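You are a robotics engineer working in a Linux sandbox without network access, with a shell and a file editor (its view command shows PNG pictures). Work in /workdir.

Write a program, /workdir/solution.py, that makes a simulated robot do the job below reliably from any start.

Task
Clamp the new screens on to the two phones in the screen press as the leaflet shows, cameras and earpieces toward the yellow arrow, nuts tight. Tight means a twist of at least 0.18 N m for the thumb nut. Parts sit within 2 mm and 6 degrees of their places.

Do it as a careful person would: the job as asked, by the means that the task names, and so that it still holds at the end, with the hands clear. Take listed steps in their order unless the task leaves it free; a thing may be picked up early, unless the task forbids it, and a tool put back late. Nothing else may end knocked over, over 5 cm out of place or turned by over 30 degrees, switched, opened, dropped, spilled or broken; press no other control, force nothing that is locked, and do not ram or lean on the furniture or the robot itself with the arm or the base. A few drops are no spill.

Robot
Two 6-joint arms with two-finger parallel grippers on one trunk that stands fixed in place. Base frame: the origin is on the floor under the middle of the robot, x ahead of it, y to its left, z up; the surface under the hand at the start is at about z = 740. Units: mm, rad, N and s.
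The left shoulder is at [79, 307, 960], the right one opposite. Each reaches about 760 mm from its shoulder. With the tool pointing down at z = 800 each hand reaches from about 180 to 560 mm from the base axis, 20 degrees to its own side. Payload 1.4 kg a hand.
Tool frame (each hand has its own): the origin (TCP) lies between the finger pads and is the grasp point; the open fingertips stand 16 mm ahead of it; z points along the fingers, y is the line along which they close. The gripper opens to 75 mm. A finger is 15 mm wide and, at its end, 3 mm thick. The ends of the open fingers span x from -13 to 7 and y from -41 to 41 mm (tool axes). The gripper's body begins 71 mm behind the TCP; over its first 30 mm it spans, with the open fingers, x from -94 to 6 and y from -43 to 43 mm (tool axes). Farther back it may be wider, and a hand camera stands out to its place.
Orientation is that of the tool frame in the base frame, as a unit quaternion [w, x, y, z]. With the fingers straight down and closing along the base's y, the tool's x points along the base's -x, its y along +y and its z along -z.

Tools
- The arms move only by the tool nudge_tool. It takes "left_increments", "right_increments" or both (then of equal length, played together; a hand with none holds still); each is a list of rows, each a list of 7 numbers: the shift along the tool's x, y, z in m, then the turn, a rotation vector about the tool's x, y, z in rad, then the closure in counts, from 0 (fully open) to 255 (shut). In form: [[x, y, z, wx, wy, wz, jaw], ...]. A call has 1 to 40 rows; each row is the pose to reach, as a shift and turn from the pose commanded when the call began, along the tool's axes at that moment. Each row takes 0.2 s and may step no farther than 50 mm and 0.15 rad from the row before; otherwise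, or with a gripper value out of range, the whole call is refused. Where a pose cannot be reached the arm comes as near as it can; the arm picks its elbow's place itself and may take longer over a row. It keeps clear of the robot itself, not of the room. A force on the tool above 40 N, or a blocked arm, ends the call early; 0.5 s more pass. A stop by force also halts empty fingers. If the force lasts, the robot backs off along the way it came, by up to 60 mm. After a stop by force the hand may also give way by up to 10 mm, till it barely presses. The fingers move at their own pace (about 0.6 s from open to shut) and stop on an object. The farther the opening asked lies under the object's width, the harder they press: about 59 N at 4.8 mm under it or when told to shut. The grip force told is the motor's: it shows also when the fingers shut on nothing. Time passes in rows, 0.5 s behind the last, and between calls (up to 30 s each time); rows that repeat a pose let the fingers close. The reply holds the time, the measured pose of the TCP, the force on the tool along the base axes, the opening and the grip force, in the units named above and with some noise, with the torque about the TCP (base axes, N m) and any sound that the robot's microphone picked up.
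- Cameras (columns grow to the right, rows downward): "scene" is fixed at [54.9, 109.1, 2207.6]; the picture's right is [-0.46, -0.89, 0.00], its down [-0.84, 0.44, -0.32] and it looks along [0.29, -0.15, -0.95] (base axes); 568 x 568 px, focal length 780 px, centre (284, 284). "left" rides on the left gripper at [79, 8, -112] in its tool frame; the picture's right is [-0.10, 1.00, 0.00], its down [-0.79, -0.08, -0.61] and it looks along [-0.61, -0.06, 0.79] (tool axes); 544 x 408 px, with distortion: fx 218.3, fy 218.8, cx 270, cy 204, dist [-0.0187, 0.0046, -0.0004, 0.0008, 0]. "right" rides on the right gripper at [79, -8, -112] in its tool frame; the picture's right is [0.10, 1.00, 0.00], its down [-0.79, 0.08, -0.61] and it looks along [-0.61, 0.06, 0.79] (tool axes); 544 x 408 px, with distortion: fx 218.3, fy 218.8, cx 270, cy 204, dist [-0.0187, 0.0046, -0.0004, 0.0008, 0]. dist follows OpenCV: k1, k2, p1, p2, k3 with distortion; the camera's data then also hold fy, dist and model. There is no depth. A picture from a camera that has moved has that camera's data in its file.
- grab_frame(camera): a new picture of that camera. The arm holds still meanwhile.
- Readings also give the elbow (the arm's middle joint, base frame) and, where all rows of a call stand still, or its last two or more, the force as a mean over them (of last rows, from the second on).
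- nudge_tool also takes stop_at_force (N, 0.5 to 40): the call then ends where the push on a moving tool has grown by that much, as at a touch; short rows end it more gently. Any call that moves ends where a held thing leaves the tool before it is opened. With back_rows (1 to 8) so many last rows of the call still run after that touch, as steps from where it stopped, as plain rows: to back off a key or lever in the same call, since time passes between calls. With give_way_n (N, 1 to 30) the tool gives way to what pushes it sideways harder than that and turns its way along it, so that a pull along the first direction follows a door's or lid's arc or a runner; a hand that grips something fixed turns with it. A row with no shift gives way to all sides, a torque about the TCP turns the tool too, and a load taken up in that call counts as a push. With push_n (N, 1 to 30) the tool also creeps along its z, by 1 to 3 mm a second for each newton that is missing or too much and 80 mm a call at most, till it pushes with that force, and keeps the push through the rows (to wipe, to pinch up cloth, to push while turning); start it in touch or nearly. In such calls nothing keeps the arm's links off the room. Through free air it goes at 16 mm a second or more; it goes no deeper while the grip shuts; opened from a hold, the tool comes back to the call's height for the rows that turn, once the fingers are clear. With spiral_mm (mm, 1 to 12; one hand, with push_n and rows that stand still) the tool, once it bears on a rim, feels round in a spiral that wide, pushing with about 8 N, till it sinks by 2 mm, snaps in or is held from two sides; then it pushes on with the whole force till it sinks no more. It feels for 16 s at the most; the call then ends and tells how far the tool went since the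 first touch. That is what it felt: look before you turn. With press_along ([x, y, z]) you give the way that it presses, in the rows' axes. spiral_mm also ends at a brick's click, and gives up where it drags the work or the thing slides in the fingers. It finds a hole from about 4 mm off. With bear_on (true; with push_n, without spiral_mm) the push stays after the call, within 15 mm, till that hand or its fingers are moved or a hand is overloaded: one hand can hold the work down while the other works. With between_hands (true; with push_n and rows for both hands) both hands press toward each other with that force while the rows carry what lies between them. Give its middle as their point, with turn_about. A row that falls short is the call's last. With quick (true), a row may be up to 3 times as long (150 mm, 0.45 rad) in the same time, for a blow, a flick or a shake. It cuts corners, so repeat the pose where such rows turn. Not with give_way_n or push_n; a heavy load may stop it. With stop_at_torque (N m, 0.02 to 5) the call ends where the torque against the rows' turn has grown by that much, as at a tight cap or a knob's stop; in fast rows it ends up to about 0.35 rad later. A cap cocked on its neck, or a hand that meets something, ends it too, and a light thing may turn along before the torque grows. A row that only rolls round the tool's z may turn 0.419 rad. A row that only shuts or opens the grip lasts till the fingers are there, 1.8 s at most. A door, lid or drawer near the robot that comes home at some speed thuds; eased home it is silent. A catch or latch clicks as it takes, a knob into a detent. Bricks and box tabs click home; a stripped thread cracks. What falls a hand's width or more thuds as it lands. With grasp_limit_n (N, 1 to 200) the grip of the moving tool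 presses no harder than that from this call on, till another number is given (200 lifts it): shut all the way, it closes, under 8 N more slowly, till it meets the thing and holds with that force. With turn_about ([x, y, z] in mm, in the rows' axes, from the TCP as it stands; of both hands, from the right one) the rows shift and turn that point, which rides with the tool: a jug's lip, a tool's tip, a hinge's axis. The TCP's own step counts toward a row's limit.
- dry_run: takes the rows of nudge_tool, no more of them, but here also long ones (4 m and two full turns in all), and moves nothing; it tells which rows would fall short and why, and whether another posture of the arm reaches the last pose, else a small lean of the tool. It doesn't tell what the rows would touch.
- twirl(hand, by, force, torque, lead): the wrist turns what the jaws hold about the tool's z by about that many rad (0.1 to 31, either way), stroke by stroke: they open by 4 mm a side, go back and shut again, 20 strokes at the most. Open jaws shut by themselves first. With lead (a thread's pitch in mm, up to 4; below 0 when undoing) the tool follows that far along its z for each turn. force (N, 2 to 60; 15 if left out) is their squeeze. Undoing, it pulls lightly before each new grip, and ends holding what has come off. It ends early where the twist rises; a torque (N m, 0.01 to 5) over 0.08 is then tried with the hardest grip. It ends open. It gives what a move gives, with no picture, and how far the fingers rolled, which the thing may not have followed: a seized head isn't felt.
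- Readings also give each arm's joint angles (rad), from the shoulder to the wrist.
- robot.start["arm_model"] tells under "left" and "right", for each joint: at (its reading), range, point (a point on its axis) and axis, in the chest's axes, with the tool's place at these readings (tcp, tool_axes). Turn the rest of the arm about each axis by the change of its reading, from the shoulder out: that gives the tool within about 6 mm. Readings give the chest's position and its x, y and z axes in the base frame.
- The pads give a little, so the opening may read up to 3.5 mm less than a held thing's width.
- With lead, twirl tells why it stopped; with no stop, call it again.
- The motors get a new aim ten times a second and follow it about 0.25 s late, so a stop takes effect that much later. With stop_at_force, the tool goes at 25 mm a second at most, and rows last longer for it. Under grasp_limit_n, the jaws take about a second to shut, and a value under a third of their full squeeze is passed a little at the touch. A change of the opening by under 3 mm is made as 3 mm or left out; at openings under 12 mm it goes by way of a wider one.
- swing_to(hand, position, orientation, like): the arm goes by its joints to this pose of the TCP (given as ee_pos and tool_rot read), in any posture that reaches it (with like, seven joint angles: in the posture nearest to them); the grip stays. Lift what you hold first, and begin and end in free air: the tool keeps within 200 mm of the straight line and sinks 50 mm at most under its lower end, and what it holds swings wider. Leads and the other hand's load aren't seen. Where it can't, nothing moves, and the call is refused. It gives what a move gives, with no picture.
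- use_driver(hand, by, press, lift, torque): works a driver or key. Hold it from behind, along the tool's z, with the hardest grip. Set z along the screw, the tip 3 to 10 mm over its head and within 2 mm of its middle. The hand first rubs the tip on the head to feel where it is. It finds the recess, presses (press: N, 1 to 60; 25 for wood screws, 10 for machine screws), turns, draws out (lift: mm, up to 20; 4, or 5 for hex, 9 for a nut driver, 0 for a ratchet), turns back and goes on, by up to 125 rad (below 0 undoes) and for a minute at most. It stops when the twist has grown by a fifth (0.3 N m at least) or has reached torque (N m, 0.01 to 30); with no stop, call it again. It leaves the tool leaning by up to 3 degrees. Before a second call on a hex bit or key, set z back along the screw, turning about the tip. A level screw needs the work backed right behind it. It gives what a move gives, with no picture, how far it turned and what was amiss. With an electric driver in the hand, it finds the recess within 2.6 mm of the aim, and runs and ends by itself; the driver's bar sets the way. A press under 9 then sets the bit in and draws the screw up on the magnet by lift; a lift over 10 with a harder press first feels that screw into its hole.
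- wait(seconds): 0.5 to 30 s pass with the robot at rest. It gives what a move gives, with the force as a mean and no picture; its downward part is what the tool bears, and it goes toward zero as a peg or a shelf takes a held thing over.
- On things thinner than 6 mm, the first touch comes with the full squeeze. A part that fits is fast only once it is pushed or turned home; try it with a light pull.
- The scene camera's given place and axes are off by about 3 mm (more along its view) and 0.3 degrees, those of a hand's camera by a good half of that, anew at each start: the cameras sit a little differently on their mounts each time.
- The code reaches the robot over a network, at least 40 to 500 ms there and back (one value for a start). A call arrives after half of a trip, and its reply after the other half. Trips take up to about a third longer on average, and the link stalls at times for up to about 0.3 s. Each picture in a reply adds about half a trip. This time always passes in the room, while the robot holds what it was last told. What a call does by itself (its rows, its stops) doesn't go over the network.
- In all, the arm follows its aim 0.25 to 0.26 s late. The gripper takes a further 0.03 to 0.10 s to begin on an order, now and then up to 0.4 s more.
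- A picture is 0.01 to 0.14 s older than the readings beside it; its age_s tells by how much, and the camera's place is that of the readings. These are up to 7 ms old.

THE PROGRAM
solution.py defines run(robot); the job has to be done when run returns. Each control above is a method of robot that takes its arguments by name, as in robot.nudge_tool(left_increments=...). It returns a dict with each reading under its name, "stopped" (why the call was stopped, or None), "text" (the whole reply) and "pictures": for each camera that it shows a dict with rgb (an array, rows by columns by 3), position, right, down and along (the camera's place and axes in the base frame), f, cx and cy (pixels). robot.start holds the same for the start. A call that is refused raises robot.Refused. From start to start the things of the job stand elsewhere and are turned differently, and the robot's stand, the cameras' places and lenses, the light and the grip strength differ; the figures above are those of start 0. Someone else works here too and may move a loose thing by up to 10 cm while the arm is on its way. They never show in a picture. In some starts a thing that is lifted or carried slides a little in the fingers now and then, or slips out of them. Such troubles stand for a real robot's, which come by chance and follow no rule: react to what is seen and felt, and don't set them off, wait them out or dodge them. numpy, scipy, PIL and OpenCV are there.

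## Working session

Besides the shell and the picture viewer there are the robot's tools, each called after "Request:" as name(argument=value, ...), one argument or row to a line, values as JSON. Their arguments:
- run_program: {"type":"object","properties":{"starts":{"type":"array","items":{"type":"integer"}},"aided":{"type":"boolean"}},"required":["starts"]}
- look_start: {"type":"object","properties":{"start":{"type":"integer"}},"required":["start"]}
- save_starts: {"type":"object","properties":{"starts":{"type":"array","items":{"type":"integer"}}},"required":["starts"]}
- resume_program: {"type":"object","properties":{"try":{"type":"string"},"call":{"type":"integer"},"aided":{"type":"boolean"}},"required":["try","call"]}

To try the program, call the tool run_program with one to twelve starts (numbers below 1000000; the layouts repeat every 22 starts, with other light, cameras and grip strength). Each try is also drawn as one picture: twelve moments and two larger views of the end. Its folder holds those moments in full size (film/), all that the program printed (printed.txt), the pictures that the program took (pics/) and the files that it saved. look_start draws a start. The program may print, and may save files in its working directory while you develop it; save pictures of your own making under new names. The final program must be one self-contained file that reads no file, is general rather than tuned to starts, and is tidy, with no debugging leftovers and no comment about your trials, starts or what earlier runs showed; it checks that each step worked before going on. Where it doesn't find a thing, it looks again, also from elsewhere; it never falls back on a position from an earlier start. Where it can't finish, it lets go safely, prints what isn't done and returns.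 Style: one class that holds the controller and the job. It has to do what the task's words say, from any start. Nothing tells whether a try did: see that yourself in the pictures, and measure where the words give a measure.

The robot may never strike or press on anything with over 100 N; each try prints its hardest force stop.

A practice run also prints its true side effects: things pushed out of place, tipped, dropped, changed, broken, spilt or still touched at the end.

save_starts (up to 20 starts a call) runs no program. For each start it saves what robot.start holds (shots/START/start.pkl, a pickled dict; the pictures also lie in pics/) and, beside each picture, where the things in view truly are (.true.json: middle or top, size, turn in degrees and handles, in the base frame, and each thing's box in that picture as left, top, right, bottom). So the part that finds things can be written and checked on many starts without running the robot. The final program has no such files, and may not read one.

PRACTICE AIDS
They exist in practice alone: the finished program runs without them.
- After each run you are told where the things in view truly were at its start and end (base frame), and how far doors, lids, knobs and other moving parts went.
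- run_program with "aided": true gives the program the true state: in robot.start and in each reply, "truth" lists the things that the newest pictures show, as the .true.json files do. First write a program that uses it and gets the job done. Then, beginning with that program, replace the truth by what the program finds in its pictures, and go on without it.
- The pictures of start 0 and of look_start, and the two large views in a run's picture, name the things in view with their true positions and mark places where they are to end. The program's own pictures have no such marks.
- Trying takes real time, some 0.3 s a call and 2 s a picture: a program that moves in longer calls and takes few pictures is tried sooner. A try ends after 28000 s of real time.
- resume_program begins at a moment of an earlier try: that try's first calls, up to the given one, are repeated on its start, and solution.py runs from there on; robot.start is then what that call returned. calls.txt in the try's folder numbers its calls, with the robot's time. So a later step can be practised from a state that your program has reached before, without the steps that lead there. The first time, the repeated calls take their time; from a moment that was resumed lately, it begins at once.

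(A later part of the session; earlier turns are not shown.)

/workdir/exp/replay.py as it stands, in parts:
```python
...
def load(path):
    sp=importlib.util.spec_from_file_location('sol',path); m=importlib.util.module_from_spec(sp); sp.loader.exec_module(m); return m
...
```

```bash
cd /workdir && cat src/d_move.py src/e_job.py
```

```text
    # Moving. A step that goes wrong raises RuntimeError, and the part is tried again.

    def aim(self, arm, pose):
        """The joint readings at which the tool truly has this pose."""
        joints = true = inverse(arm.shoulder, pose @ inv(arm.tool.local))
        for _ in range(2):
            joints = true - self.error_terms(arm, joints) @ arm.errors
        return joints

    def leeway(self, arm, pose):
        """How far the joints stay from their limits at this pose; below zero it is out of reach."""
        true = inverse(arm.shoulder, pose)
        if true[2] - STRAIGHT < 0.3:
            return -1.0
        joints = true - self.error_terms(arm, true) @ arm.errors
        return min(true[2] - STRAIGHT - 0.3, (joints - self.JOINT_LOW).min(), (self.JOINT_HIGH - joints).min())

    def within_reach(self, arm, pose):
        """The pose with the fingers tipped outward just as far as the arm needs."""
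        swing = inverse(arm.shoulder, pose)[0]
        outward = frame(turn=np.array([np.sin(swing), -np.cos(swing), 0]) * DEG)
        tipped = pose
        for _ in range(30):
            if self.leeway(arm, tipped) >= 0:
                return tipped
            tipped = frame(pose[:3, 3]) @ outward @ frame(-pose[:3, 3]) @ tipped
        return pose

    def anchor(self, arm):
        """Makes the commanded pose known, since all other moves are relative to it."""
        pose = forward(arm.shoulder, np.clip(arm.joints + arm.sag, self.JOINT_LOW, self.JOINT_HIGH))[0]
        x, y, z, w = Rotation.from_matrix(pose[:3, :3]).as_quat()
        self.reply = self.robot.swing_to(hand=arm.name, position=pose[:3, 3].tolist(), orientation=[w, x, y, z])
        arm.command, arm.anchored = pose, True
        self.note_joints(arm, inverse(arm.shoulder, self.read_pose(arm)))

    def send(self, arm, poses, **options):
        """Commands the tool through these poses, one a row."""
        for first in range(0, len(poses), 40):
            batch = poses[first:first + 40]
            steps = [pack(inv(arm.command) @ pose) / (1000, 1000, 1000, 1, 1, 1) for pose in batch]
            rows = [[*step.tolist(), arm.jaw] for step in steps]
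            self.reply = self.robot.nudge_tool(**{f"{arm.name}_increments": rows}, **options)
            self.note_joints(arm, inverse(arm.shoulder, self.read_pose(arm)))
            arm.command = batch[-1]
            if self.reply["stopped"] or "out of reach" in self.reply["text"]:
                arm.command, arm.anchored = forward(arm.shoulder, arm.joints + arm.sag)[0], False
                raise RuntimeError(self.reply["stopped"] or f"the {arm.name} arm fell short")

    def lever(self, arm, joints):
        """How each joint moves the tool's origin and turns the tool, along the base axes."""
        pose, motions = forward(arm.shoulder, joints)
        return adjoint(frame(-pose[:3, 3])) @ motions

    def drive(self, arm, path, pushes=None, **options):
        """Runs through joint readings, leading each joint by its friction. Without pushes (forces for the
        tool to exert, one a row) it moves through free air, and learns that lead from where it ends."""
        start, path = arm.joints, np.array(path)
        steps = np.diff(np.vstack([start, path]), axis=0)
        ways = np.sign(steps)
        leads = arm.sag + ways * arm.band
        now = inverse(arm.shoulder, arm.command)
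        idle = ~steps.any(0)
        leads[:, idle] = np.clip(now - start, arm.sag - arm.band / 2, arm.sag + arm.band / 2)[idle]
        if pushes is not None:
            leads = leads + np.asarray(pushes) @ self.lever(arm, path[-1])[:3] / self.STIFFNESS
        commands, poses = [now, *(path + leads)], []
        for before, after in zip(commands, commands[1:]):
            step = pack(inv(forward(arm.shoulder, before)[0]) @ forward(arm.shoulder, after)[0])
            count = int(max(norm(step[:3]) / 47, norm(step[3:]) / 0.14)) + 1
            poses += [forward(arm.shoulder, joints)[0] for joints in np.linspace(before, after, count + 1)[1:]]
        self.send(arm, poses + poses[-1:], **options)
        if pushes is None:
            short = np.clip(path[-1] - arm.joints, -0.02, 0.02) * ~idle
            rates = (0.3, 0.4) if len(path) == 1 else (0.3, 0.15)
            arm.sag = arm.sag + rates[0] * short
            arm.band = np.clip(arm.band + rates[1] * short * ways[-1], 0, 0.035)
        if arm.held is not None and not self.grips(arm, arm.held):
            raise RuntimeError(f"the {arm.held.name} slipped out")

    def line(self, arm, pose, pitch):
        """Joint readings that take the tool along a straight line, by about pitch mm a row."""
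        start = self.pose(arm.tool)
        step = pack(inv(start) @ pose)
        count = int(max(norm(step[:3]) / pitch, norm(step[3:]) / 0.06)) + 2
        shares = np.sin(np.linspace(0, np.pi / 2, count + 1)[1:])
        path = np.array([self.aim(arm, blend(start, pose, share)) for share in shares])
        return path + self.PLAY * np.sign(path - arm.joints - arm.play)

    def glide(self, arm, pose, pitch=12.0):
        self.drive(arm, self.line(arm, pose, pitch))

    def lowest(self, arm, pose):
        """The height above the table of the lowest point of the hand and its load."""
        points = [FINGER_POINTS[:4], BODY_POINTS]
        if arm.held is not None:
            points.append(apply(arm.held.local, arm.held.pieces[0].points * (1, 1, 0)))
        return apply(inv(self.pose(self.table)) @ pose, np.vstack(points))[:, 2].min()

    def lifted(self, arm, pose):
        """A pose over this one at which the hand and its load clear everything on the table."""
        for _ in range(2):
            pose = self.within_reach(arm, raised(pose, max(self.CRUISE - self.lowest(arm, pose), 0)))
        return pose

    def climb(self, arm, pose):
        """Poses that lead straight up from this one to that height."""
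        height = self.lifted(arm, pose)[2, 3] - pose[2, 3]
        return [self.within_reach(arm, raised(pose, height * share)) for share in [0, *eased(height / 13)]]

    def follow(self, arm, poses):
        self.drive(arm, np.clip([self.aim(arm, pose) for pose in poses], self.JOINT_LOW - 0.03, self.JOINT_HIGH + 0.03))

    def rise(self, arm):
        self.follow(arm, self.climb(arm, self.pose(arm.tool)))

    def travel(self, arm, pose):
        """Goes up, across and down to a pose."""
        if not arm.anchored:
            if self.lowest(arm, self.pose(arm.tool)) < self.CRUISE:
                self.rise(arm)
            self.anchor(arm)
        up, down = self.climb(arm, self.pose(arm.tool)), self.climb(arm, pose)[::-1]
        first, last = inverse(arm.shoulder, up[-1]), inverse(arm.shoulder, down[0])
        across = [self.lifted(arm, forward(arm.shoulder, first + share * (last - first))[0])
                  for share in eased(np.abs(last - first).max() / 0.07 + 1)]
        self.follow(arm, up[1:] + across + down[1:])

    def park(self, arm):
        if not arm.parked:
            self.travel(arm, hand_pose((250, 420 * arm.side, 960), 0.5 * arm.side))
            arm.parked = True

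    def use(self, arm):
        """Gets the other arm out of this one's way."""
        for other in self.arms:
            if other is not arm:
                self.park(other)
        arm.parked = False

    def set_jaws(self, arm, opening, **options):
        arm.jaw = int(round(255 * (1 - min(opening, 75) / 75)))
        self.send(arm, [arm.command] * 2, **options)

    def grips(self, arm, thing):
        return -5 < self.opening(arm) - thing.size[1] < 2

    def look(self, arm, *things):
        view = self.take_view(arm)
        self.track(view, things)
        return view

    def correct(self, arm, error, effects):
        """Cuts a pose error (in tolerances) with as few joints as will do, since each lands a little off."""
        def outcome(chosen):
            part = effects[:, chosen]
            steps = solve(part.T @ part + np.eye(len(chosen)) / 0.06**2, part.T @ error)
            scatter = np.sum((part * self.SCATTER[chosen]) ** 2)
            return np.sum((error - part @ steps) ** 2) + 0.3 * scatter + np.sum((steps / 0.06) ** 2), chosen, steps

        subsets = [list(chosen) for size in range(1, 7) for chosen in itertools.combinations(range(6), size)]
        _, chosen, steps = min(map(outcome, subsets), key=lambda result: result[0])
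        joints = arm.joints.copy()
        joints[chosen] += steps + arm.play[chosen] + self.PLAY[chosen] * np.sign(steps)
        self.drive(arm, [joints])

    def offset(self, arm, node, goal):
        """What takes a frame on the hand to its goal, and what each joint does to it, in the goal's axes."""
        motions = forward(arm.shoulder, inverse(arm.shoulder, self.pose(arm.tool)))[1]
        return -pack(inv(goal) @ self.pose(node)), adjoint(inv(goal)) @ motions

    def servo(self, arm, node, goal, tolerance, observe, gap=0.0, rounds=14):
        """Looks and corrects till a frame on the hand is at goal(). With a gap it stays that much
        above, at a place from where the shoulder alone lowers it on to the goal."""
        for number in range(rounds):
            observe()
            error, effects = self.offset(arm, node, goal())
            if gap:
                slant = np.eye(6)
                slant[[0, 1, 3, 4, 5], 2] = -effects[[0, 1, 3, 4, 5], 1] / effects[2, 1]
                error, effects = slant @ error + (0, 0, gap, 0, 0, 0), slant @ effects
            self.trace_servo(node, error, tolerance)
            if np.abs(error / tolerance).max() < 1 + max(number - 5, 0) / 8:
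                return
            if norm(error[:3]) > 10 or norm(error[3:]) > 0.08:
                self.glide(arm, raised(goal(), gap) @ inv(self.pose(node)) @ self.pose(arm.tool))
            else:
                self.correct(arm, error / tolerance, effects / tolerance[:, None])
        raise RuntimeError(f"the {arm.name} hand did not settle")

    def trace_servo(self, *a):
        pass

    # Finding the parts.

    def seek(self, view, things, fallen=False):
        for thing in things:
            if not thing.found and (view.fits or thing is self.press):
                self.search(view, thing, {thing.rest, 0.0} if fallen else {thing.rest})
        return all(thing.found for thing in things)

    def survey(self, things, near=None):
        """Looks over the table, from more and more places, till these things are on the map."""
        right, left = self.arms
        stations = [(arm, hand_pose((x, y, z), 0, lean * DEG))
                    for arm, y, z in ((right, -260, 1000), (left, 130, 1000), (right, -430, 970), (right, -100, 970),
                                      (left, 300, 970), (left, 40, 950))
                    for x, lean in ((390, 5), (260, 0), (510, 22))]
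        if near is not None:
            stations.sort(key=lambda station: norm(apply(station[1], (0, 0, 250))[:2] - near[:2]))
        for arm, pose in stations:
            if all(thing.found for thing in things) and (near is not None or all(a.surveyed for a in self.arms)):
                break
            if self.leeway(arm, pose) < 0:
                continue
            self.use(arm)
            self.travel(arm, pose)
            view = self.take_view(arm)
            if arm.jaw == 0:
                self.fit_fingers(view)
            self.track(view)
            self.seek(view, things, fallen=near is not None)
            arm.surveyed = True
        return all(thing.found for thing in things)

    def check_earpiece(self, view, screen):
        """Turns a screen's frame round if its earpiece slot shows at the other end."""
        pose = self.relate(screen, view.arm.camera)[0]
        marks = []
        for end in (1, -1):
            strip = lattice((49.5, -9, 2.7), (55.5, 9, 2.7), 0.5) * (end, 1, 1)
            pixels = project(view.picture, apply(pose, strip))
            if not sample(view.free, pixels, cv2.INTER_NEAREST).all():
                return False
            shade = np.log(sample(view.light, pixels).reshape(13, -1).mean(1) + 0.003)
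            shade *= 1 if screen.name == "black screen" else -1
            marks.append(shade[4:9].max() - max(shade[:3].min(), shade[-3:].min()))
        self.debug("earpiece", marks)
        if marks[1] > marks[0] + 0.25:
            change = np.eye(len(self.cov))
            change[screen.states, screen.states] = adjoint(spin(np.pi))
            screen.local, self.cov = screen.local @ spin(np.pi), change @ self.cov @ change.T
        return abs(marks[0] - marks[1]) > 0.25

    # Planning a grip.

    def jaw_gap(self, thing):
        return min(thing.size[1] + 14, 75)

    def grip_pose(self, thing, yaw, lean, back=0.0):
        """The tool in a part's frame, with the fingers' lowest corner at the height that suits the part."""
        centre = np.clip(lean / (40 * DEG), -1, 1) * 4
        height = self.TIP_HEIGHT[thing.kind] + (7 - abs(centre)) * np.sin(abs(lean))
        return spin(yaw) @ hand_pose((-back, 0, height), 0, lean) @ frame((-centre, 0, -16))

    def clearance(self, tool, thing):
        """The room that the open hand has at this pose, apart from the thing that it handles."""
        finger = FINGER_POINTS + (0, self.jaw_gap(thing) / 2, 0)
        body = apply(tool, BODY_POINTS)
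        points = np.r_[apply(raised(tool, 6), np.r_[finger, finger * (1, -1, 1)]), body]
        margins = np.r_[np.zeros(2 * len(finger)), np.full(len(body), 6)]
        room = min(box_distance(points, *PLATFORM).min() - 8, body[:, 2].min() - self.pose(self.table)[2, 3] - 6)
        for other in self.things:
            if other.found and other is not thing:
                local = apply(inv(self.pose(other)), points)
                near = (np.abs(local[:, :2]) < other.size[:2] / 2 + 27).all(1) & (local[:, 2] < POST_TOP + 12)
                for piece in other.pieces if near.any() else ():
                    low, high = (*piece.outline.min(0), piece.bottom), (*piece.outline.max(0), piece.top)
                    room = min(room, (box_distance(local[near], low, high) - margins[near]).min())
        return room

    def overhang(self, tool, pose, thing):
        """How far the hand stands out behind a far part, where the leaflet may be leaning."""
        edge = max(apply(pose, thing.pieces[0].points)[:, 0].max() + 12, self.pose(self.press)[0, 3] + 140)
        body = apply(tool, BODY_POINTS)
        return (body[:, 0] - edge - 0.5 * (body[:, 2] - self.pose(self.table)[2, 3])).max()

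    def stance_cost(self, arm, thing, pose, grip, lift):
        """What speaks against gripping the part like this at this pose, and lifting it; infinite if it can't be."""
        tool = pose @ grip
        leeway = min(self.leeway(arm, tool), self.leeway(arm, raised(tool, lift)))
        if leeway < 0.02 or self.overhang(tool, pose, thing) > 0:
            return np.inf
        room = self.clearance(tool, thing)
        return np.inf if room < 1 else 80 * max(0.15 - leeway, 0) + 3 * max(5 - room, 0)

    def plan(self, thing, start, goal, lift=20.0):
        """The best arm and grip that take a part from start to goal in one go, or None."""
        is_round, keyed = thing.kind == "nut", thing.kind in ("phone", "screen")
        yaws = np.arange(0, 360, 15 if is_round else 180) * DEG
        options = itertools.product(range(-25, self.MOST_LEAN[thing.kind] + 1, 5), (0,) if is_round else (0, 10, -10, 20, -20))
        best = SimpleNamespace(cost=np.inf)
        for base, lean, back in sorted((abs(lean - 4) + abs(back), lean * DEG, back) for lean, back in options):
            grips = [self.grip_pose(thing, yaw, lean, back) for yaw in yaws]
            for arm in self.arms if base < best.cost else ():
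                costs = np.array([self.stance_cost(arm, thing, start, grip, 15) for grip in grips])[:, None]
                if np.isfinite(costs).any():
                    costs = base + costs + [self.stance_cost(arm, thing, goal, grip, lift) for grip in grips]
                    costs[~np.eye(len(yaws), dtype=bool) & keyed] = np.inf
                    i, j = np.unravel_index(costs.argmin(), costs.shape)
                    if costs[i, j] < best.cost:
                        best = SimpleNamespace(cost=costs[i, j], arm=arm, grip=grips[i], lean=lean,
                                               turn=spin(yaws[j] - yaws[i]))
        return best if best.cost < np.inf else None

    # Handling a part.

    def sight(self, arm, thing):
        """Looks at a thing that is about to be gripped, and seeks it if it has gone."""
        view = self.look(arm, thing)
        if thing.number not in view.fits:
            thing.found = False
            self.seek(view, [thing], fallen=True)
            raise RuntimeError(f"the {thing.name} is not where it was")
        return view

    def pick(self, thing, plan):
        def goal():
            return self.pose(thing) @ plan.grip

        arm = plan.arm
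        self.use(arm)
        arm.jaw = 0
        self.travel(arm, raised(goal(), 45))
        view = self.sight(arm, thing)
        if thing.kind == "screen":
            before = heading(self.pose(thing))
            if not self.check_earpiece(view, thing) or np.cos(heading(self.pose(thing)) - before) < 0:
                raise RuntimeError("the earpiece is not at the end where it was expected")
        arm.jaw = int(255 * (1 - self.jaw_gap(thing) / 75))
        self.glide(arm, raised(goal(), 0.5), 8)
        self.servo(arm, arm.tool, goal, spread(2 if thing.kind == "nut" else 4, 1.5, 0.7, 0.8, 2.5, 2),
                   lambda: self.sight(arm, thing))
        self.set_jaws(arm, 0, grasp_limit_n=self.SQUEEZE[thing.kind])
        if not self.grips(arm, thing):
            raise RuntimeError(f"the fingers missed the {thing.name}")
        self.hold(arm, thing)
        self.sight(arm, thing)

    def hold(self, arm, thing):
        """Hangs a thing on the tool in the map; the fingers have centred it between them."""
        self.attach(thing, arm.tool)
        arm.held = thing
        if thing.kind != "nut":
            across = thing.local[1, :2]
            thing.local = thing.local @ spin(-np.arctan(across[0] / across[1]))
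        thing.local[1, 3] = 0
        self.loosen(thing, spread(0.7, 0.7, 0.2, 0.4, 0.3, 0.5))

    def let_go(self, arm, parent):
        self.drive(arm, [arm.joints], np.zeros(3))
        thing, arm.held = arm.held, None
        self.attach(thing, parent)
        self.loosen(thing, spread(0.7, 0.7, 1, 0.7, 0.7, 0.7))
        self.set_jaws(arm, self.jaw_gap(thing))

    def height(self, thing):
        return self.relate(thing, self.table)[0][2, 3]

    def watch(self, arm):
        """Looks at the press and at the part in the hand."""
        view = self.look(arm, self.press, arm.held)
        if arm.held.number not in view.fits:
            raise RuntimeError(f"the {arm.held.name} has shifted in the fingers")
        return view

    def engage(self, arm, mouth, tolerance):
        """Lines the held part up over a pose in the press, and lowers it a little way past that."""
        thing = arm.held

        def goal(depth=0.5):
            return self.pose(self.press) @ raised(mouth, -depth)

        self.travel(arm, goal(-8) @ inv(thing.local))
        for _ in range(6):
            self.servo(arm, thing, goal, tolerance, lambda: self.watch(arm), gap=4.5)
            error, effects = self.offset(arm, thing, goal(5))
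            lowered = arm.joints + np.eye(6)[1] * error[2] / effects[2, 1]
            self.drive(arm, np.linspace(arm.joints, lowered, 4)[1:], np.zeros(3))
            self.watch(arm)
            self.debug("sunk", thing, mouth)
            if mouth[2, 3] - self.relate(thing, self.press)[0][2, 3] > 1.5:
                return
            self.glide(arm, goal(-4) @ inv(thing.local))
        raise RuntimeError(f"the {thing.name} does not go in")

    def lower(self, arm, seat):
        """Slides the held part down its guides, and works it to and fro where it catches."""
        thing = arm.held

        def goal(height):
            return self.pose(self.press) @ raised(seat, height) @ inv(thing.local)

        def left():
            return self.relate(thing, self.press)[0][2, 3] - seat[2, 3]

        sway = 1.5 if thing.kind in ("mould", "bar") else 0
        for number in range(8):
            before = left()
            path = self.line(arm, goal(before - 14 if before > 34 else 0), 1.2 if before > 34 or before < 14 else 2.5)
            way = apply(spin(number * np.pi / 2), self.pose(self.press)[:3, 0])
            pushes = np.outer(np.sin(np.arange(len(path))[::-1] * np.pi / 3), sway * way) + (0, 0, -1.5)
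            self.drive(arm, path, pushes)
            self.watch(arm)
            self.debug("lowered", thing, seat)
            if left() < (3.2 if thing.kind == "screen" else 1.8):
                return
            sway = 2 if before - left() < 9 else 0
        raise RuntimeError(f"the {thing.name} is stuck")

    def insert(self, arm, thing, seat):
        on_posts = thing.kind in ("mould", "bar")
        mouth = raised(seat, (POST_TOP if on_posts else PLATE_TOP + 22) - seat[2, 3])
        self.engage(arm, mouth if mouth[2, 3] > seat[2, 3] + 4 else raised(seat, 4),
                    spread(0.6, 0.55, 2.5, 1.5, 1, 0.3) if on_posts else spread(0.8, 0.8, 2.5, 1.5, 1.2, 0.6))
        self.lower(arm, seat)
        self.let_go(arm, self.press)
        self.rise(arm)
        self.look(arm, self.press, thing)
        self.debug("seated", thing, seat)
```

```bash
cd /workdir && cat mk.sh brief.sh exp/dev.py exp/x1.py exp/replay.py exp/ed.py exp/p1.py
```

```text
#!/bin/bash
cd /workdir; cat src/[a-f]_*.py exp/dev.py exp/$1.py > solution.py; python3 -c "import solution"
#!/bin/bash
for r in /workdir/runs/$1*; do echo $r; grep -E "^\[[0-9]+\] [A-Z]|Error" $r/dev.txt | python3 -c "
import sys,re
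o=''
for l in sys.stdin:
    l=re.sub(r' F .*| cost.*','',l.strip()); w=l.split()
    if len(w)>1 and w[1]=='PICK': o+='\n'+l.replace('PICK ','')
    elif len(w)>1 and w[1] in('SUNK','LOWERED'): o+=' '+w[1][0]+re.findall(r'-?\d+\.\d*',l)[2]
    elif len(w)>1 and w[1]=='SEATED': o+=' ='+','.join(re.findall(r'-?\d+\.\d*',l))
    else: o+=' | '+l[:150]
print(o[1:])"; done

import pickle, time, traceback
np.set_printoptions(precision=1, suppress=True, linewidth=200)
def nice(x): return np.r_[x[:3], x[3:] / DEG]
class Recorder:
    def __init__(s, robot): s._r = robot; s.log = []; s.start = robot.start; s.Refused = robot.Refused
    def __getattr__(s, n):
        def f(**k):
            try: r = getattr(s._r, n)(**k)
            except s.Refused as e:
                s.log.append((n, k, str(e))); raise
            c = {a: b for a, b in r.items() if a not in ('pictures',)}
            c['pictures'] = {a: {**b, 'rgb': cv2.imencode('.png', np.asarray(b['rgb']))[1]} for a, b in r.get('pictures', {}).items()}
            s.log.append((n, k, c)); return r
        return f
class Dev(ScreenPressJob):
    lines = []
    def say(s, *a): s.lines.append(f'[{len(s.robot.log)}] ' + ' '.join(str(x) for x in a))
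    def debug(s, what, *a):
        if what == 'candidate': t, p, f = a; s.say('  cand', t.name, p[:3, 3], f and f'{f.share:.2f} {f.quality:.2f} {f.strain:.0f}')
        elif len(a) == 2 and hasattr(a[0], 'kind'): s.say(what.upper(), a[0].name, nice(pack(inv(a[1]) @ s.relate(a[0], s.press)[0])), 'F', [np.array(s.reply[h + '_wrist_force']) for h in ('right', 'left')])
        else: s.say(what, *a)
    def trace_servo(s, node, e, tol): s.say('   servo', getattr(node, 'name', 'tool'), nice(e), f'{np.abs(e / tol).max():.1f}')
    def track(s, view, first=()):
        super().track(view, first); s.view = view
        s.say('      see', ' '.join(f"{''.join(w[:3] for w in s.nodes[n].name.split())}:{f.quality:.2f}/{f.strain:.0f}{'M' * int(f.moved)}" for n, f in view.fits.items()), '' if view.arm.held is None else nice(pack(inv(view.arm.held.local))))
    def drive(s, arm, path, *a, **k):
        q = arm.joints
        try: super().drive(arm, path, *a, **k)
        finally: s.say('      drive', arm.name[0], len(path), 'want', np.round((path[-1] - q) * 1e3).astype(int), 'miss', np.round((arm.joints - path[-1]) * 1e3).astype(int), 'sag', np.round(arm.sag * 1e3).astype(int), 'band', np.round(arm.band * 1e3).astype(int))
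    def set_jaws(s, arm, o, **k):
        super().set_jaws(arm, o, **k); s.say('   jaws', o, s.opening(arm), s.reply[arm.name + '_grasp_force'])
    def pick(s, t, p):
        s.say('PICK', t.name, p.arm.name, f'lean {p.lean / DEG:.0f} cost {p.cost:.0f}', p.grip[:3, 3], 'at', s.pose(t)[:3, 3]); super().pick(t, p)
def devrun(robot, script):
    rec = Recorder(robot); job = Dev(rec); t0 = time.time()
    try: script(job)
    except Exception: job.say(traceback.format_exc()); print(traceback.format_exc().splitlines()[-1])
    open('dev.txt', 'w').write('\n'.join(job.lines) + '\n')
    pickle.dump((robot.start, rec.log), open('log.pkl', 'wb')); print('calls', len(rec.log), 'real', round(time.time() - t0), 'cpu', round(time.process_time()))
def script(job):
    print(job.survey(job.things))
    z = PLATE_TOP + 0.7
    for pair in (job.moulds, job.phones, job.screens, job.pads, job.bars):
        for t, y in list(zip(pair, (BAY_Y, -BAY_Y)))[::-1]:
            seat = frame((0, y, z))
            for k in range(2):
                p = job.plan(t, job.pose(t), job.pose(job.press) @ seat, POST_TOP + 8 - z if t.kind in ("mould", "bar") else 20)
                try: job.pick(t, p); break
                except RuntimeError as e:
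                    if 'earpiece' not in str(e): raise
            job.insert(p.arm, t, seat @ p.turn)
        z += t.size[2]
def run(robot): devrun(robot, script)
"""usage: replay.py RUN [call numbers to draw]; replays the log through the program kept in the run folder (or the current one with --cur)."""
import sys,pickle,glob,importlib.util,os
import numpy as np, cv2
def load(path):
    sp=importlib.util.spec_from_file_location('sol',path); m=importlib.util.module_from_spec(sp); sp.loader.exec_module(m); return m
def folder(r): return glob.glob(f'/workdir/runs/{r}*')[0] if not os.path.isdir(f'/workdir/runs/{r}') else f'/workdir/runs/{r}'
def logof(r): return pickle.load(open(folder(r)+'/log.pkl','rb'))
def decode(c): return {**c,'pictures':{a:{**b,'rgb':cv2.imdecode(b['rgb'],1)} for a,b in c['pictures'].items()}}
class End(BaseException): pass
class Play:
    class Refused(Exception): pass
    def __init__(s,r,stop=10**9): s.start,s.all=logof(r); s.log=[]; s.stop=stop
    def __getattr__(s,n):
        def f(**k):
            if len(s.log)>=min(len(s.all),s.stop): raise End
            m,_,c=s.all[len(s.log)]
            if m!=n: print('diverged at',len(s.log),m,n); raise End
            s.log.append(0)
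            if isinstance(c,str): raise s.Refused(c)
            return decode(c)
        return f
def overlay(m,job,view,sc=2):
    im=cv2.resize(np.ascontiguousarray(view.picture['rgb']),None,fx=sc,fy=sc,interpolation=cv2.INTER_CUBIC); dr=job.draw_labels(view)
    for t in job.things:
        if not t.found: continue
        e,_=job.visible_edges(view,t,dr)
        if len(e.points)==0: continue
        M=job.relate(t,view.arm.camera)[0]; uv,_=job.trace(view,M,e.points,e.along); f,o,g=job.match_edges(view,e,M,1.5)
        for a,b,gg in zip(uv,f,g):
            x,y=np.round((a+.5)*sc-.5).astype(int); im[y:y+1+(sc>2),x:x+1+(sc>2)]=(0,255,0) if gg and np.linalg.norm(a-b)<.6 else (255,255,0) if gg else (255,0,255)
    return im
if __name__=='__main__':
    args=[a for a in sys.argv[2:] if not a.startswith('--')]; want=list(map(int,args)); zoom='--zoom' in sys.argv; ims=[]
    if '--raw' in sys.argv:
        _,L=logof(sys.argv[1])
        for k in want:
            while not L[k-1][0]=='grab_frame': k-=1
            sc=4 if zoom else 2; ims.append(cv2.resize(list(decode(L[k-1][2])['pictures'].values())[0]['rgb'],None,fx=sc,fy=sc,interpolation=cv2.INTER_CUBIC))
    else:
        m=load('/workdir/solution.py'); rb=Play(sys.argv[1],max(want) if want else 10**9)
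        class J(m.Dev):
            def track(s,view,*a,**k):
                super().track(view,*a,**k)
                if len(rb.log) in want: ims.append(overlay(m,s,view,4 if zoom else 2))
        job=J(rb)
        try: m.script(job)
        except (End,RuntimeError) as e: print('end',repr(e))
        open('/workdir/v/replay.txt','w').write('\n'.join(job.lines)+'\n')
    if ims:
        ims=[im[420:980,720:1440] if zoom else im[:570,130:950] for im in ims]
        if len(ims)>1: ims+=[ims[0]*0]*(len(ims)%2); ims=[np.hstack(ims[i:i+2]) for i in range(0,len(ims),2)]
        cv2.imwrite('/workdir/v/a.png',np.vstack(ims)[...,::-1])
import re
def sub(path,old,new,n=1):
    p='/workdir/src/'+[f for f in __import__('os').listdir('/workdir/src') if f.startswith(path)][0]; s=open(p).read()
    assert s.count(old)>=1,('missing',old[:70]); assert n!=1 or s.count(old)==1,('many',old[:70]); open(p,'w').write(s.replace(old,new))
def method(path,name,new):
    p='/workdir/src/'+[f for f in __import__('os').listdir('/workdir/src') if f.startswith(path)][0]; s=open(p).read()
    m=re.search(r'^    def '+name+r'\(.*?(?=^    def |^    @|^    # |\Z)',s,re.S|re.M); assert m,name
    open(p,'w').write(s[:m.start()]+(new.strip('\n')+'\n\n' if new else '')+s[m.end():])
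import sys,json,time; sys.path.insert(0,'/workdir/exp')
from replay import *
m=load('/workdir/solution.py'); D=m.DEG
def world(i):
    class R: start=pickle.load(open(f'/workdir/shots/{i}/start.pkl','rb'))
    job=m.ScreenPressJob(R); tr=json.load(open(f'/workdir/shots/{i}/pics/000_scene.true.json'))['things']; z=tr[0]['foot_top_z'][0]; job.table.local[2,3]=z
    for t in job.things:
        u=[u for u in tr if u['name'].split()[-1]==t.kind and t.name.split()[0] in u['name']][0]; tr.remove(u)
        t.local=m.frame((*u['centre'][:2],t.rest),(0,0,(u['yaw']+90)*D)); t.found=True
    return job
if __name__=='__main__':
  for i in range(22):
    job=world(i); z=14; out=[]; t0=time.time()
    for pair in (job.moulds, job.phones, job.screens, job.pads, job.bars, job.nuts[:2], job.nuts[2:]):
        for t,y in zip(pair,(46,-46)):
            seat=m.frame((0 if t.kind!='nut' else 80 if t in job.nuts[:2] else -80,y,z)); lift=(m.POST_TOP+8-z) if t.kind in('mould','bar','nut') else 20
            p=job.plan(t,job.pose(t),job.pose(job.press)@seat,lift)
            out.append(f"{p.arm.name[0]}{p.lean/D:.0f}/{p.cost:.0f}".ljust(8) if p else 'NONE    '); t.parent=job.press; t.local=seat
        if t.kind!='nut': z+=t.size[2]
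    print(f'{i:2}',''.join(out),f'{time.time()-t0:.0f}s')
```

View /workdir/start0/pics/000_scene.png

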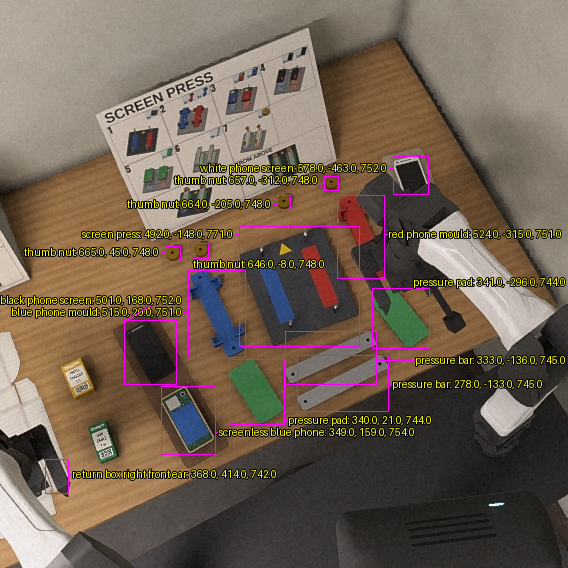

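```bash
cd /workdir && ./brief.sh 011; ls runs runs/011_start17; cat runs/011_start15/dev.txt | tail -30; python3 -c "
import json
for t in json.load(open('shots/0/pics/000_scene.true.json'))['things']: print(t)"
```

```text
/workdir/runs/011_start0
[12] red mould right lean 5 S-0.8 S-1.7 L35. L35. L35.3 L35.2 L35.2 L35.2 L35.3 L35.2 | [53] Traceback (most recent call last): | raise RuntimeError(f"the {thing.name} is stuck") | RuntimeError: the red mould is stuck
/workdir/runs/011_start15
[23] red mould right lean 5 | [25] Traceback (most recent call last): | raise RuntimeError(f"the {thing.name} is not where it was") | RuntimeError: the red mould is not where it was
/workdir/runs/011_start17
[19] red mould right lean 5 S-4. L23.8 L0.9 =0.3,0.8,0.8,0.1,-0.2,0.1
[63] blue mould left lean 25 S-5.3 L20.7 L0.8 =0.2,0.4,0.6,-0.,-0.1,0.
[100] red phone right lean 5 S-3.5 L-1.3 =0.8,-0.3,-2.4,-0.1,0.,0.
[119] blue phone left lean 25 S-5.1 L-0.1 =1.,0.8,-1.7,0.,0.1,0.1
[138] white screen right lean 5 S-3.9 L2.8 =-0.7,-0.3,0.9,0.,0.6,0.
[165] black screen left lean 25 S-6.3 L-0.1 =0.7,0.1,-0.5,0.1,0.,0.
[194] pad right lean 5 S-3.4 L1.1 =2.9,0.7,1.1,-0.,-1.7,0.3
[229] pad right lean 10 S-3.4 L-1. =0.3,0.8,-0.5,0.3,-0.1,0.1
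[255] bar right lean 5 S-2.7 L2.2 L4. L2.1 L3.8 L2.3 L4.4 L4.3 L2.3 | [289] Traceback (most recent call last): | raise RuntimeError(f"the {thing.name} is stuck") | RuntimeError: the bar is stuck
/workdir/runs/011_start19
[12] red mould right lean 5 S-5.8 L23.3 L1.8 =0.3,1.,0.8,0.1,-0.1,0.1
[37] blue mould left lean 15 S-4.5 L35.2 L6.5 L0.8 =0.5,0.1,1.1,-0.2,0.,-0.
[72] red phone right lean 5 S-2.7 L-1.2 =0.9,-0.9,-2.1,0.1,0.2,-0.1
[99] blue phone left lean 10 S-2.9 L-1.1 =1.8,0.,-2.3,0.,-0.1,0.1
[124] white screen right lean 5 | [140] Traceback (most recent call last): | raise RuntimeError(self.reply["stopped"] or f"the {arm.name} arm fell short") | RuntimeError: stopped in row 16 (right hand): the held thing left the tool; the commanded pose is now the measured one
runs:
003_start4
004_start0
005_start12
006_start12
006_start4
007_start1
007_start10
007_start17
007_start3
007_start6
007_start7
008_start11
009_start11
009_start2
010_start17
011_start0
011_start15
011_start17
011_start19

runs/011_start17:
calls.txt
dev.txt
film
film.png
log.pkl
pics
printed.txt
solution.py
[18]       drive r 10 want [ 182  432 -603  113  -32 -233] miss [-4  2  2  1 -8 10] sag [-4  1  3 -2 -3  5] band [ 7 10  9 10  6  5]
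[19]       see pre:0.91/10 whiscr:0.89/3M redpho:0.89/4M redmou:0.83/1M pad:0.98/13M 
[20]       drive r 8 want [-115 -378  457   -6  -23 -110] miss [-11  -3  12  -6   4   5] sag [-1  1  0  0 -4  3] band [ 5 10  7  9  6  5]
[21]       see redpho:0.71/7 pre:0.93/1 whiscr:0.97/0 pad:0.97/0 bar:0.97/9M 
[22]       drive r 13 want [ 197  601 -828 -152   99  203] miss [ -1 -13  20 -15  -3   4] sag [-1  5 -6  5 -4  2] band [ 5 12 10  7  7  5]
[23]       see redmou:0.81/23 nut:0.95/2M nut:0.88/1 nut:0.63/1 
[23]   cand nut [634. -48.   0.] 1.00 0.91 10
[23] PICK red mould right lean 5 cost 1 [-0.9  0.  18. ] at [ 522.1 -224.6  721.8]
[24]       drive r 11 want [ 464  416  -41  -96 -107  477] miss [-2 -6  2  8 -3 -1] sag [ 0  7 -7  2 -3  2] band [ 5 13 10  8  6  5]
[25]       see pre:0.76/11 whiscr:0.96/1 nut:0.88/0 nut:0.88/0 nut:0.84/0 
[25]   cand red mould [ 532. -228.    0.] 0.95 0.43 2
[25]   cand red mould [ 460. -225.    0.] 0.53 0.37 1
[25]   cand red mould [ 490. -228.    0.] 0.61 0.63 19
[25]   cand red mould [ 562. -228.    0.] 1.00 0.22 3
[25] Traceback (most recent call last):
  File "solution.py", line 1147, in devrun
    try: script(job)
         ~~~~~~^^^^^
  File "solution.py", line 1159, in script
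    try: job.pick(t, p); break
         ~~~~~~~~^^^^^^
  File "solution.py", line 1144, in pick
    s.say('PICK', t.name, p.arm.name, f'lean {p.lean / DEG:.0f} cost {p.cost:.0f}', p.grip[:3, 3], 'at', s.pose(t)[:3, 3]); super().pick(t, p)
                                                                                                                            ~~~~~~~~~~~~^^^^^^
  File "solution.py", line 1014, in pick
    view = self.sight(arm, thing)
  File "solution.py", line 1003, in sight
    raise RuntimeError(f"the {thing.name} is not where it was")
RuntimeError: the red mould is not where it was

{'name': 'screen press', 'centre': [492.0, -148.0, 771.0], 'size': [180.0, 200.0, 63.0], 'yaw': -97.0, 'tilt': 0, 'foot_top_z': [740.0, 803.0], 'box': [239, 226, 359, 346]}
{'name': 'blue phone mould', 'centre': [515.0, 20.0, 751.0], 'size': [65.0, 184.0, 21.0], 'yaw': -92.0, 'tilt': 0, 'foot_top_z': [740.0, 761.0], 'box': [188, 270, 245, 357]}
{'name': 'screenless blue phone', 'centre': [349.0, 159.0, 754.0], 'size': [56.0, 118.0, 6.0], 'yaw': -87.0, 'tilt': 0, 'foot_top_z': [751.0, 758.0], 'box': [161, 386, 215, 454]}
{'name': 'black phone screen', 'centre': [501.0, 168.0, 752.0], 'size': [56.0, 118.0, 3.0], 'yaw': -87.0, 'tilt': 0, 'foot_top_z': [751.0, 754.0], 'box': [124, 320, 176, 384]}
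{'name': 'pressure pad', 'centre': [340.0, 21.0, 744.0], 'size': [56.0, 118.0, 7.0], 'yaw': -85.0, 'tilt': 0, 'foot_top_z': [740.0, 747.0], 'box': [229, 359, 284, 424]}
{'name': 'pressure bar', 'centre': [278.0, -133.0, 745.0], 'size': [30.0, 184.0, 10.0], 'yaw': 0.0, 'tilt': 0, 'foot_top_z': [740.0, 750.0], 'box': [297, 355, 388, 411]}
{'name': 'red phone mould', 'centre': [524.0, -315.0, 751.0], 'size': [65.0, 184.0, 21.0], 'yaw': -98.0, 'tilt': 0, 'foot_top_z': [740.0, 761.0], 'box': [337, 195, 384, 278]}
{'name': 'screenless red phone', 'centre': [429.0, -431.0, 754.0], 'size': [56.0, 118.0, 6.0], 'yaw': -102.0, 'tilt': 0, 'foot_top_z': [751.0, 758.0]}
{'name': 'white phone screen', 'centre': [578.0, -463.0, 752.0], 'size': [56.0, 118.0, 3.0], 'yaw': -102.0, 'tilt': 0, 'foot_top_z': [751.0, 754.0], 'box': [393, 156, 428, 194]}
{'name': 'pressure pad', 'centre': [341.0, -296.0, 744.0], 'size': [56.0, 118.0, 7.0], 'yaw': -81.0, 'tilt': 0, 'foot_top_z': [740.0, 747.0], 'box': [372, 288, 429, 348]}
{'name': 'pressure bar', 'centre': [333.0, -136.0, 745.0], 'size': [30.0, 184.0, 10.0], 'yaw': -3.0, 'tilt': 0, 'foot_top_z': [740.0, 750.0], 'box': [285, 331, 376, 384]}
{'name': 'thumb nut', 'centre': [665.0, 45.0, 748.0], 'size': [28.0, 28.0, 16.0], 'yaw': -115.0, 'tilt': 0, 'foot_top_z': [740.0, 756.0], 'box': [165, 246, 180, 261]}
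{'name': 'thumb nut', 'centre': [646.0, -8.0, 748.0], 'size': [28.0, 28.0, 16.0], 'yaw': -46.0, 'tilt': 0, 'foot_top_z': [740.0, 756.0], 'box': [193, 243, 208, 258]}
{'name': 'thumb nut', 'centre': [664.0, -205.0, 748.0], 'size': [28.0, 28.0, 16.0], 'yaw': 51.0, 'tilt': 0, 'foot_top_z': [740.0, 756.0], 'box': [277, 195, 290, 209]}
{'name': 'thumb nut', 'centre': [657.0, -312.0, 748.0], 'size': [28.0, 28.0, 16.0], 'yaw': 178.0, 'tilt': 0, 'foot_top_z': [740.0, 756.0], 'box': [324, 176, 338, 190]}
{'name': 'return box right front ear', 'centre': [368.0, 414.0, 742.0], 'handles': [[350.0, 419.0, 742.0]], 'moves': 'turns', 'axis': [0.04, 1.0, 0.0], 'pivot': [393.0, 413.0, 742.0], 'now': 0.0, 'shut_open': [90.0, 0.0], 'box': [45, 459, 68, 493]}
```

```bash
cd /workdir && ./brief.sh 009; grep -E "cand|see" runs/011_start15/dev.txt | cut -c1-150 | head -50; python3 exp/replay.py 011_start15 21 23 25
```

```text
/workdir/runs/009_start11
[14] red mould right lean 5 S-2.9 L25.6 L1. =-0.6,-0.8,0.9,0.1,0.2,0.
[39] blue mould left lean 5 S-5.1 L35.1 L35.1 L9.5 L0.7 =-0.4,0.1,0.8,-0.1,-0.,0.1
[66] red phone right lean -5 S-3.7 L-2. =0.2,0.1,-2.7,-0.1,0.1,0.2
[89] blue phone left lean 5 S-3.8 L-1.7 =0.7,0.2,-3.1,0.2,-0.2,0.
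[116] white screen right lean 5 S-3.3 L2.3 L2.2 L2.1 L2.2 L2.2 L2.1 L2.1 L2.1 | [147] Traceback (most recent call last): | raise RuntimeError(f"the {thing.name} is stuck") | RuntimeError: the white screen is stuck
/workdir/runs/009_start2
[14] red mould right lean 5 S-3.1 L27.4 L1.1 =-0.5,-0.7,1.,0.,0.2,-0.
[39] blue mould right lean 5 S-4.1 L24.6 L0.6 =-0.6,-0.4,0.5,-0.,-0.,-0.
[63] red phone right lean 0 S-3.7 L-1.7 =0.5,-1.,-2.6,-0.,0.,-0.1 | [85] Traceback (most recent call last): | AttributeError: 'NoneType' object has no attribute 'arm'
[5]       see  
[5]   cand press [502. -48.   0.] 0.87 0.93 5
[5]   cand red phone [ 316. -321.   11.] 0.67 0.90 4
[5]   cand red mould [ 532. -222.    0.] 1.00 0.85 1
[5]   cand red mould [ 502. -222.    0.] 1.00 0.88 17
[5]   cand red mould [ 571. -222.    0.] 1.00 0.44 15
[5]   cand red mould [ 472. -222.    0.] 1.00 0.33 15
[5]   cand pad [ 322. -186.    0.] 0.82 0.94 1
[5]   cand pad [358. 132.   0.] 0.63 0.93 0
[5]   cand pad [ 277. -174.    0.] 0.54 0.60 7
[5]   cand pad [403. 123.   0.] 0.91 0.39 2
[5]   cand pad [ 367. -201.    0.] 0.98 0.42 5
[5]   cand pad [361. 129.   0.] 0.66 0.89 2
[5]   cand pad [406. 120.   0.] 0.95 0.37 2
[5]   cand white screen [ 451. -330.   11.] 0.93 0.97 0
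[5]   cand white screen [ 451. -330.   11.] 0.95 1.00 0
[5]   cand bar [346. -21.   0.] 1.00 0.99 2
[5]   cand bar [349.   3.   0.] 1.00 0.99 14
[5]   cand bar [343. -45.   0.] 1.00 0.99 15
[5]   cand bar [289. -18.   0.] 0.91 0.94 2
[5]   cand bar [292. -12.   0.] 0.94 0.92 1
[5]   cand nut [ 574. -324.    0.] 1.00 0.95 1
[7]       see pre:0.81/12 pad:1.00/2 bar:0.99/5 whiscr:0.98/0 redmou:0.84/0 
[7]   cand red phone [ 301. -321.   11.] 1.00 0.81 2
[7]   cand black screen [ 163. -279.   11.] 0.73 0.72 1
[7]   cand black screen [ 172. -195.   11.] 0.95 0.52 2
[7]   cand black screen [ 178. -150.   11.] 1.00 0.45 3
[9]       see  
[12]       see pre:0.90/4 bar:1.00/3 bar:1.00/0 redmou:0.85/0 pad:0.99/0 
[12]   cand blue phone [418. 282.  11.] 1.00 0.64 4
[12]   cand blue mould [544. 105.   0.] 1.00 0.74 2
[12]   cand blue mould [514. 108.   0.] 1.00 0.37 8
[12]   cand blue mould [574. 102.   0.] 1.00 0.63 22
[12]   cand pad [352. 129.   0.] 0.70 1.00 0
[12]   cand pad [397. 123.   0.] 0.89 0.47 5
[12]   cand nut [664.  24.   0.] 1.00 0.84 1
[12]   cand nut [736. 111.   0.] 1.00 0.90 2
[12]   cand nut [529. 384.   0.] 1.00 0.38 3
[12]   cand nut [568. 378.   0.] 1.00 0.41 0
[12]   cand nut [664.  24.   0.] 1.00 0.84 1
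[12]   cand nut [529. 384.   0.] 1.00 0.36 3
[12]   cand nut [568. 378.   0.] 1.00 0.41 0
[12]   cand nut [529. 384.   0.] 1.00 0.34 3
[12]   cand nut [568. 378.   0.] 1.00 0.42 0
[14]       see bar:0.58/12 bar:0.97/13M blupho:0.77/7M blumou:0.62/9M pad:1.00/11M 
[14]   cand pad [346. 117.   0.] 1.00 1.00 1
[14]   cand pad [301. 123.   0.] 1.00 0.49 5
[14]   cand pad [391. 111.   0.] 0.88 0.58 3
[16]       see  
[19]       see pre:0.91/10 whiscr:0.89/3M redpho:0.89/4M redmou:0.83/1M pad:0.98/13M 
True
end RuntimeError('the red mould is not where it was')
```

View /workdir/v/a.png

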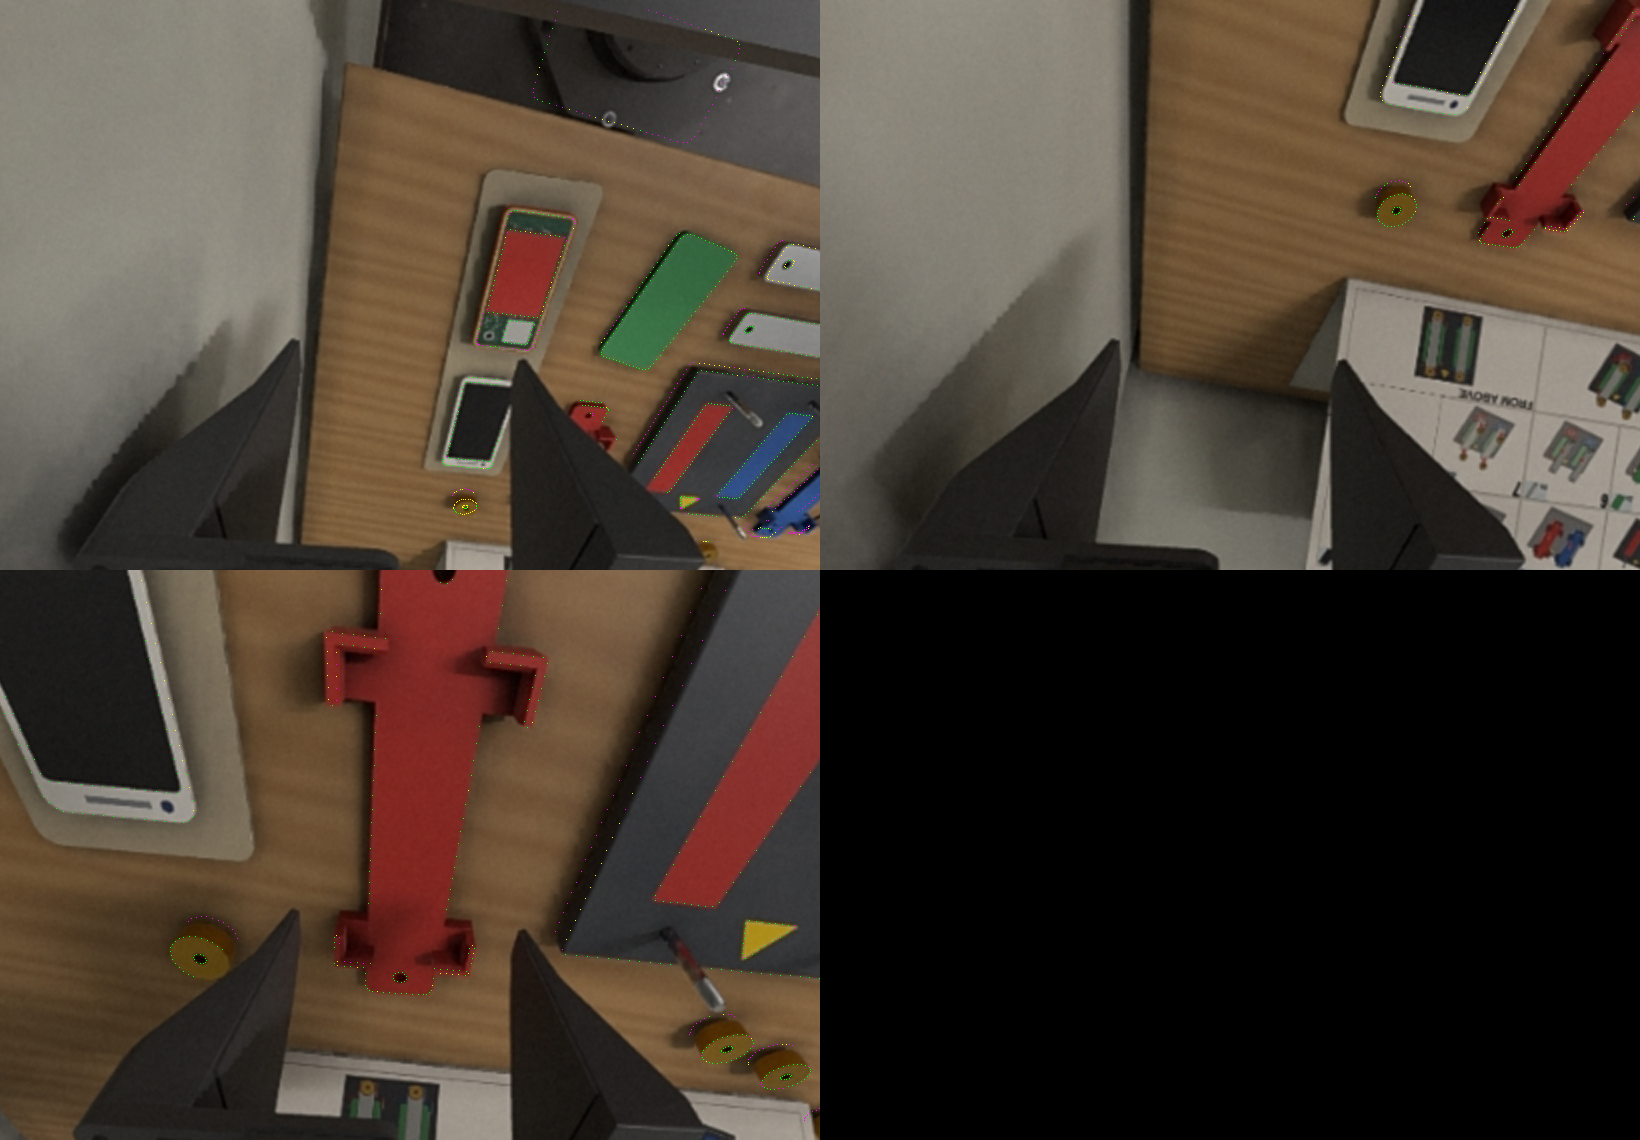

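```bash
cd /workdir && python3 -c "
import json,collections
S=collections.defaultdict(collections.Counter)
for i in range(22):
    for t in json.load(open(f'shots/{i}/pics/000_scene.true.json'))['things']:
        if 'size' in t: S[t['name']][tuple(t['size'])]+=1
for k,v in S.items(): print(k,dict(v))
for t in json.load(open('shots/15/pics/000_scene.true.json'))['things']: print(t['name'],t['centre'],t.get('yaw'),t.get('foot_top_z'))"; python3 exp/replay.py 011_start15 5 9 12 14
```

```text
screen press {(180.0, 200.0, 63.0): 22}
blue phone mould {(65.0, 184.0, 21.0): 22}
screenless blue phone {(56.0, 118.0, 6.0): 22}
black phone screen {(56.0, 118.0, 3.0): 22}
pressure pad {(56.0, 118.0, 7.0): 44}
pressure bar {(30.0, 184.0, 10.0): 44}
red phone mould {(65.0, 184.0, 21.0): 22}
screenless red phone {(56.0, 118.0, 6.0): 22}
white phone screen {(56.0, 118.0, 3.0): 22}
thumb nut {(28.0, 28.0, 16.0): 88}
brown parts mat {(90.0, 310.0, 11.0): 5}
beige parts mat {(90.0, 310.0, 11.0): 7}
green cable box {(34.0, 70.0, 24.0): 6}
screen press [475.0, -49.0, 777.0] -90.0 [746.0, 808.0]
blue phone mould [521.0, 110.0, 756.0] -93.0 [746.0, 767.0]
screenless blue phone [382.0, 277.0, 760.0] -110.0 [757.0, 763.0]
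black phone screen [525.0, 224.0, 758.0] -110.0 [757.0, 759.0]
pressure pad [330.0, 119.0, 749.0] -95.0 [746.0, 753.0]
pressure bar [275.0, -40.0, 751.0] -2.0 [746.0, 756.0]
red phone mould [527.0, -216.0, 756.0] -88.0 [746.0, 767.0]
screenless red phone [320.0, -332.0, 760.0] -89.0 [757.0, 763.0]
white phone screen [472.0, -330.0, 758.0] -89.0 [757.0, 759.0]
pressure pad [324.0, -199.0, 749.0] -101.0 [746.0, 753.0]
pressure bar [333.0, -35.0, 751.0] -1.0 [746.0, 756.0]
thumb nut [655.0, 42.0, 754.0] -87.0 [746.0, 762.0]
thumb nut [719.0, 137.0, 754.0] 91.0 [746.0, 762.0]
thumb nut [633.0, -14.0, 754.0] 169.0 [746.0, 762.0]
thumb nut [599.0, -313.0, 754.0] -168.0 [746.0, 762.0]
beige parts mat [396.0, -331.0, 751.0] -89.0 [746.0, 757.0]
end End()
```

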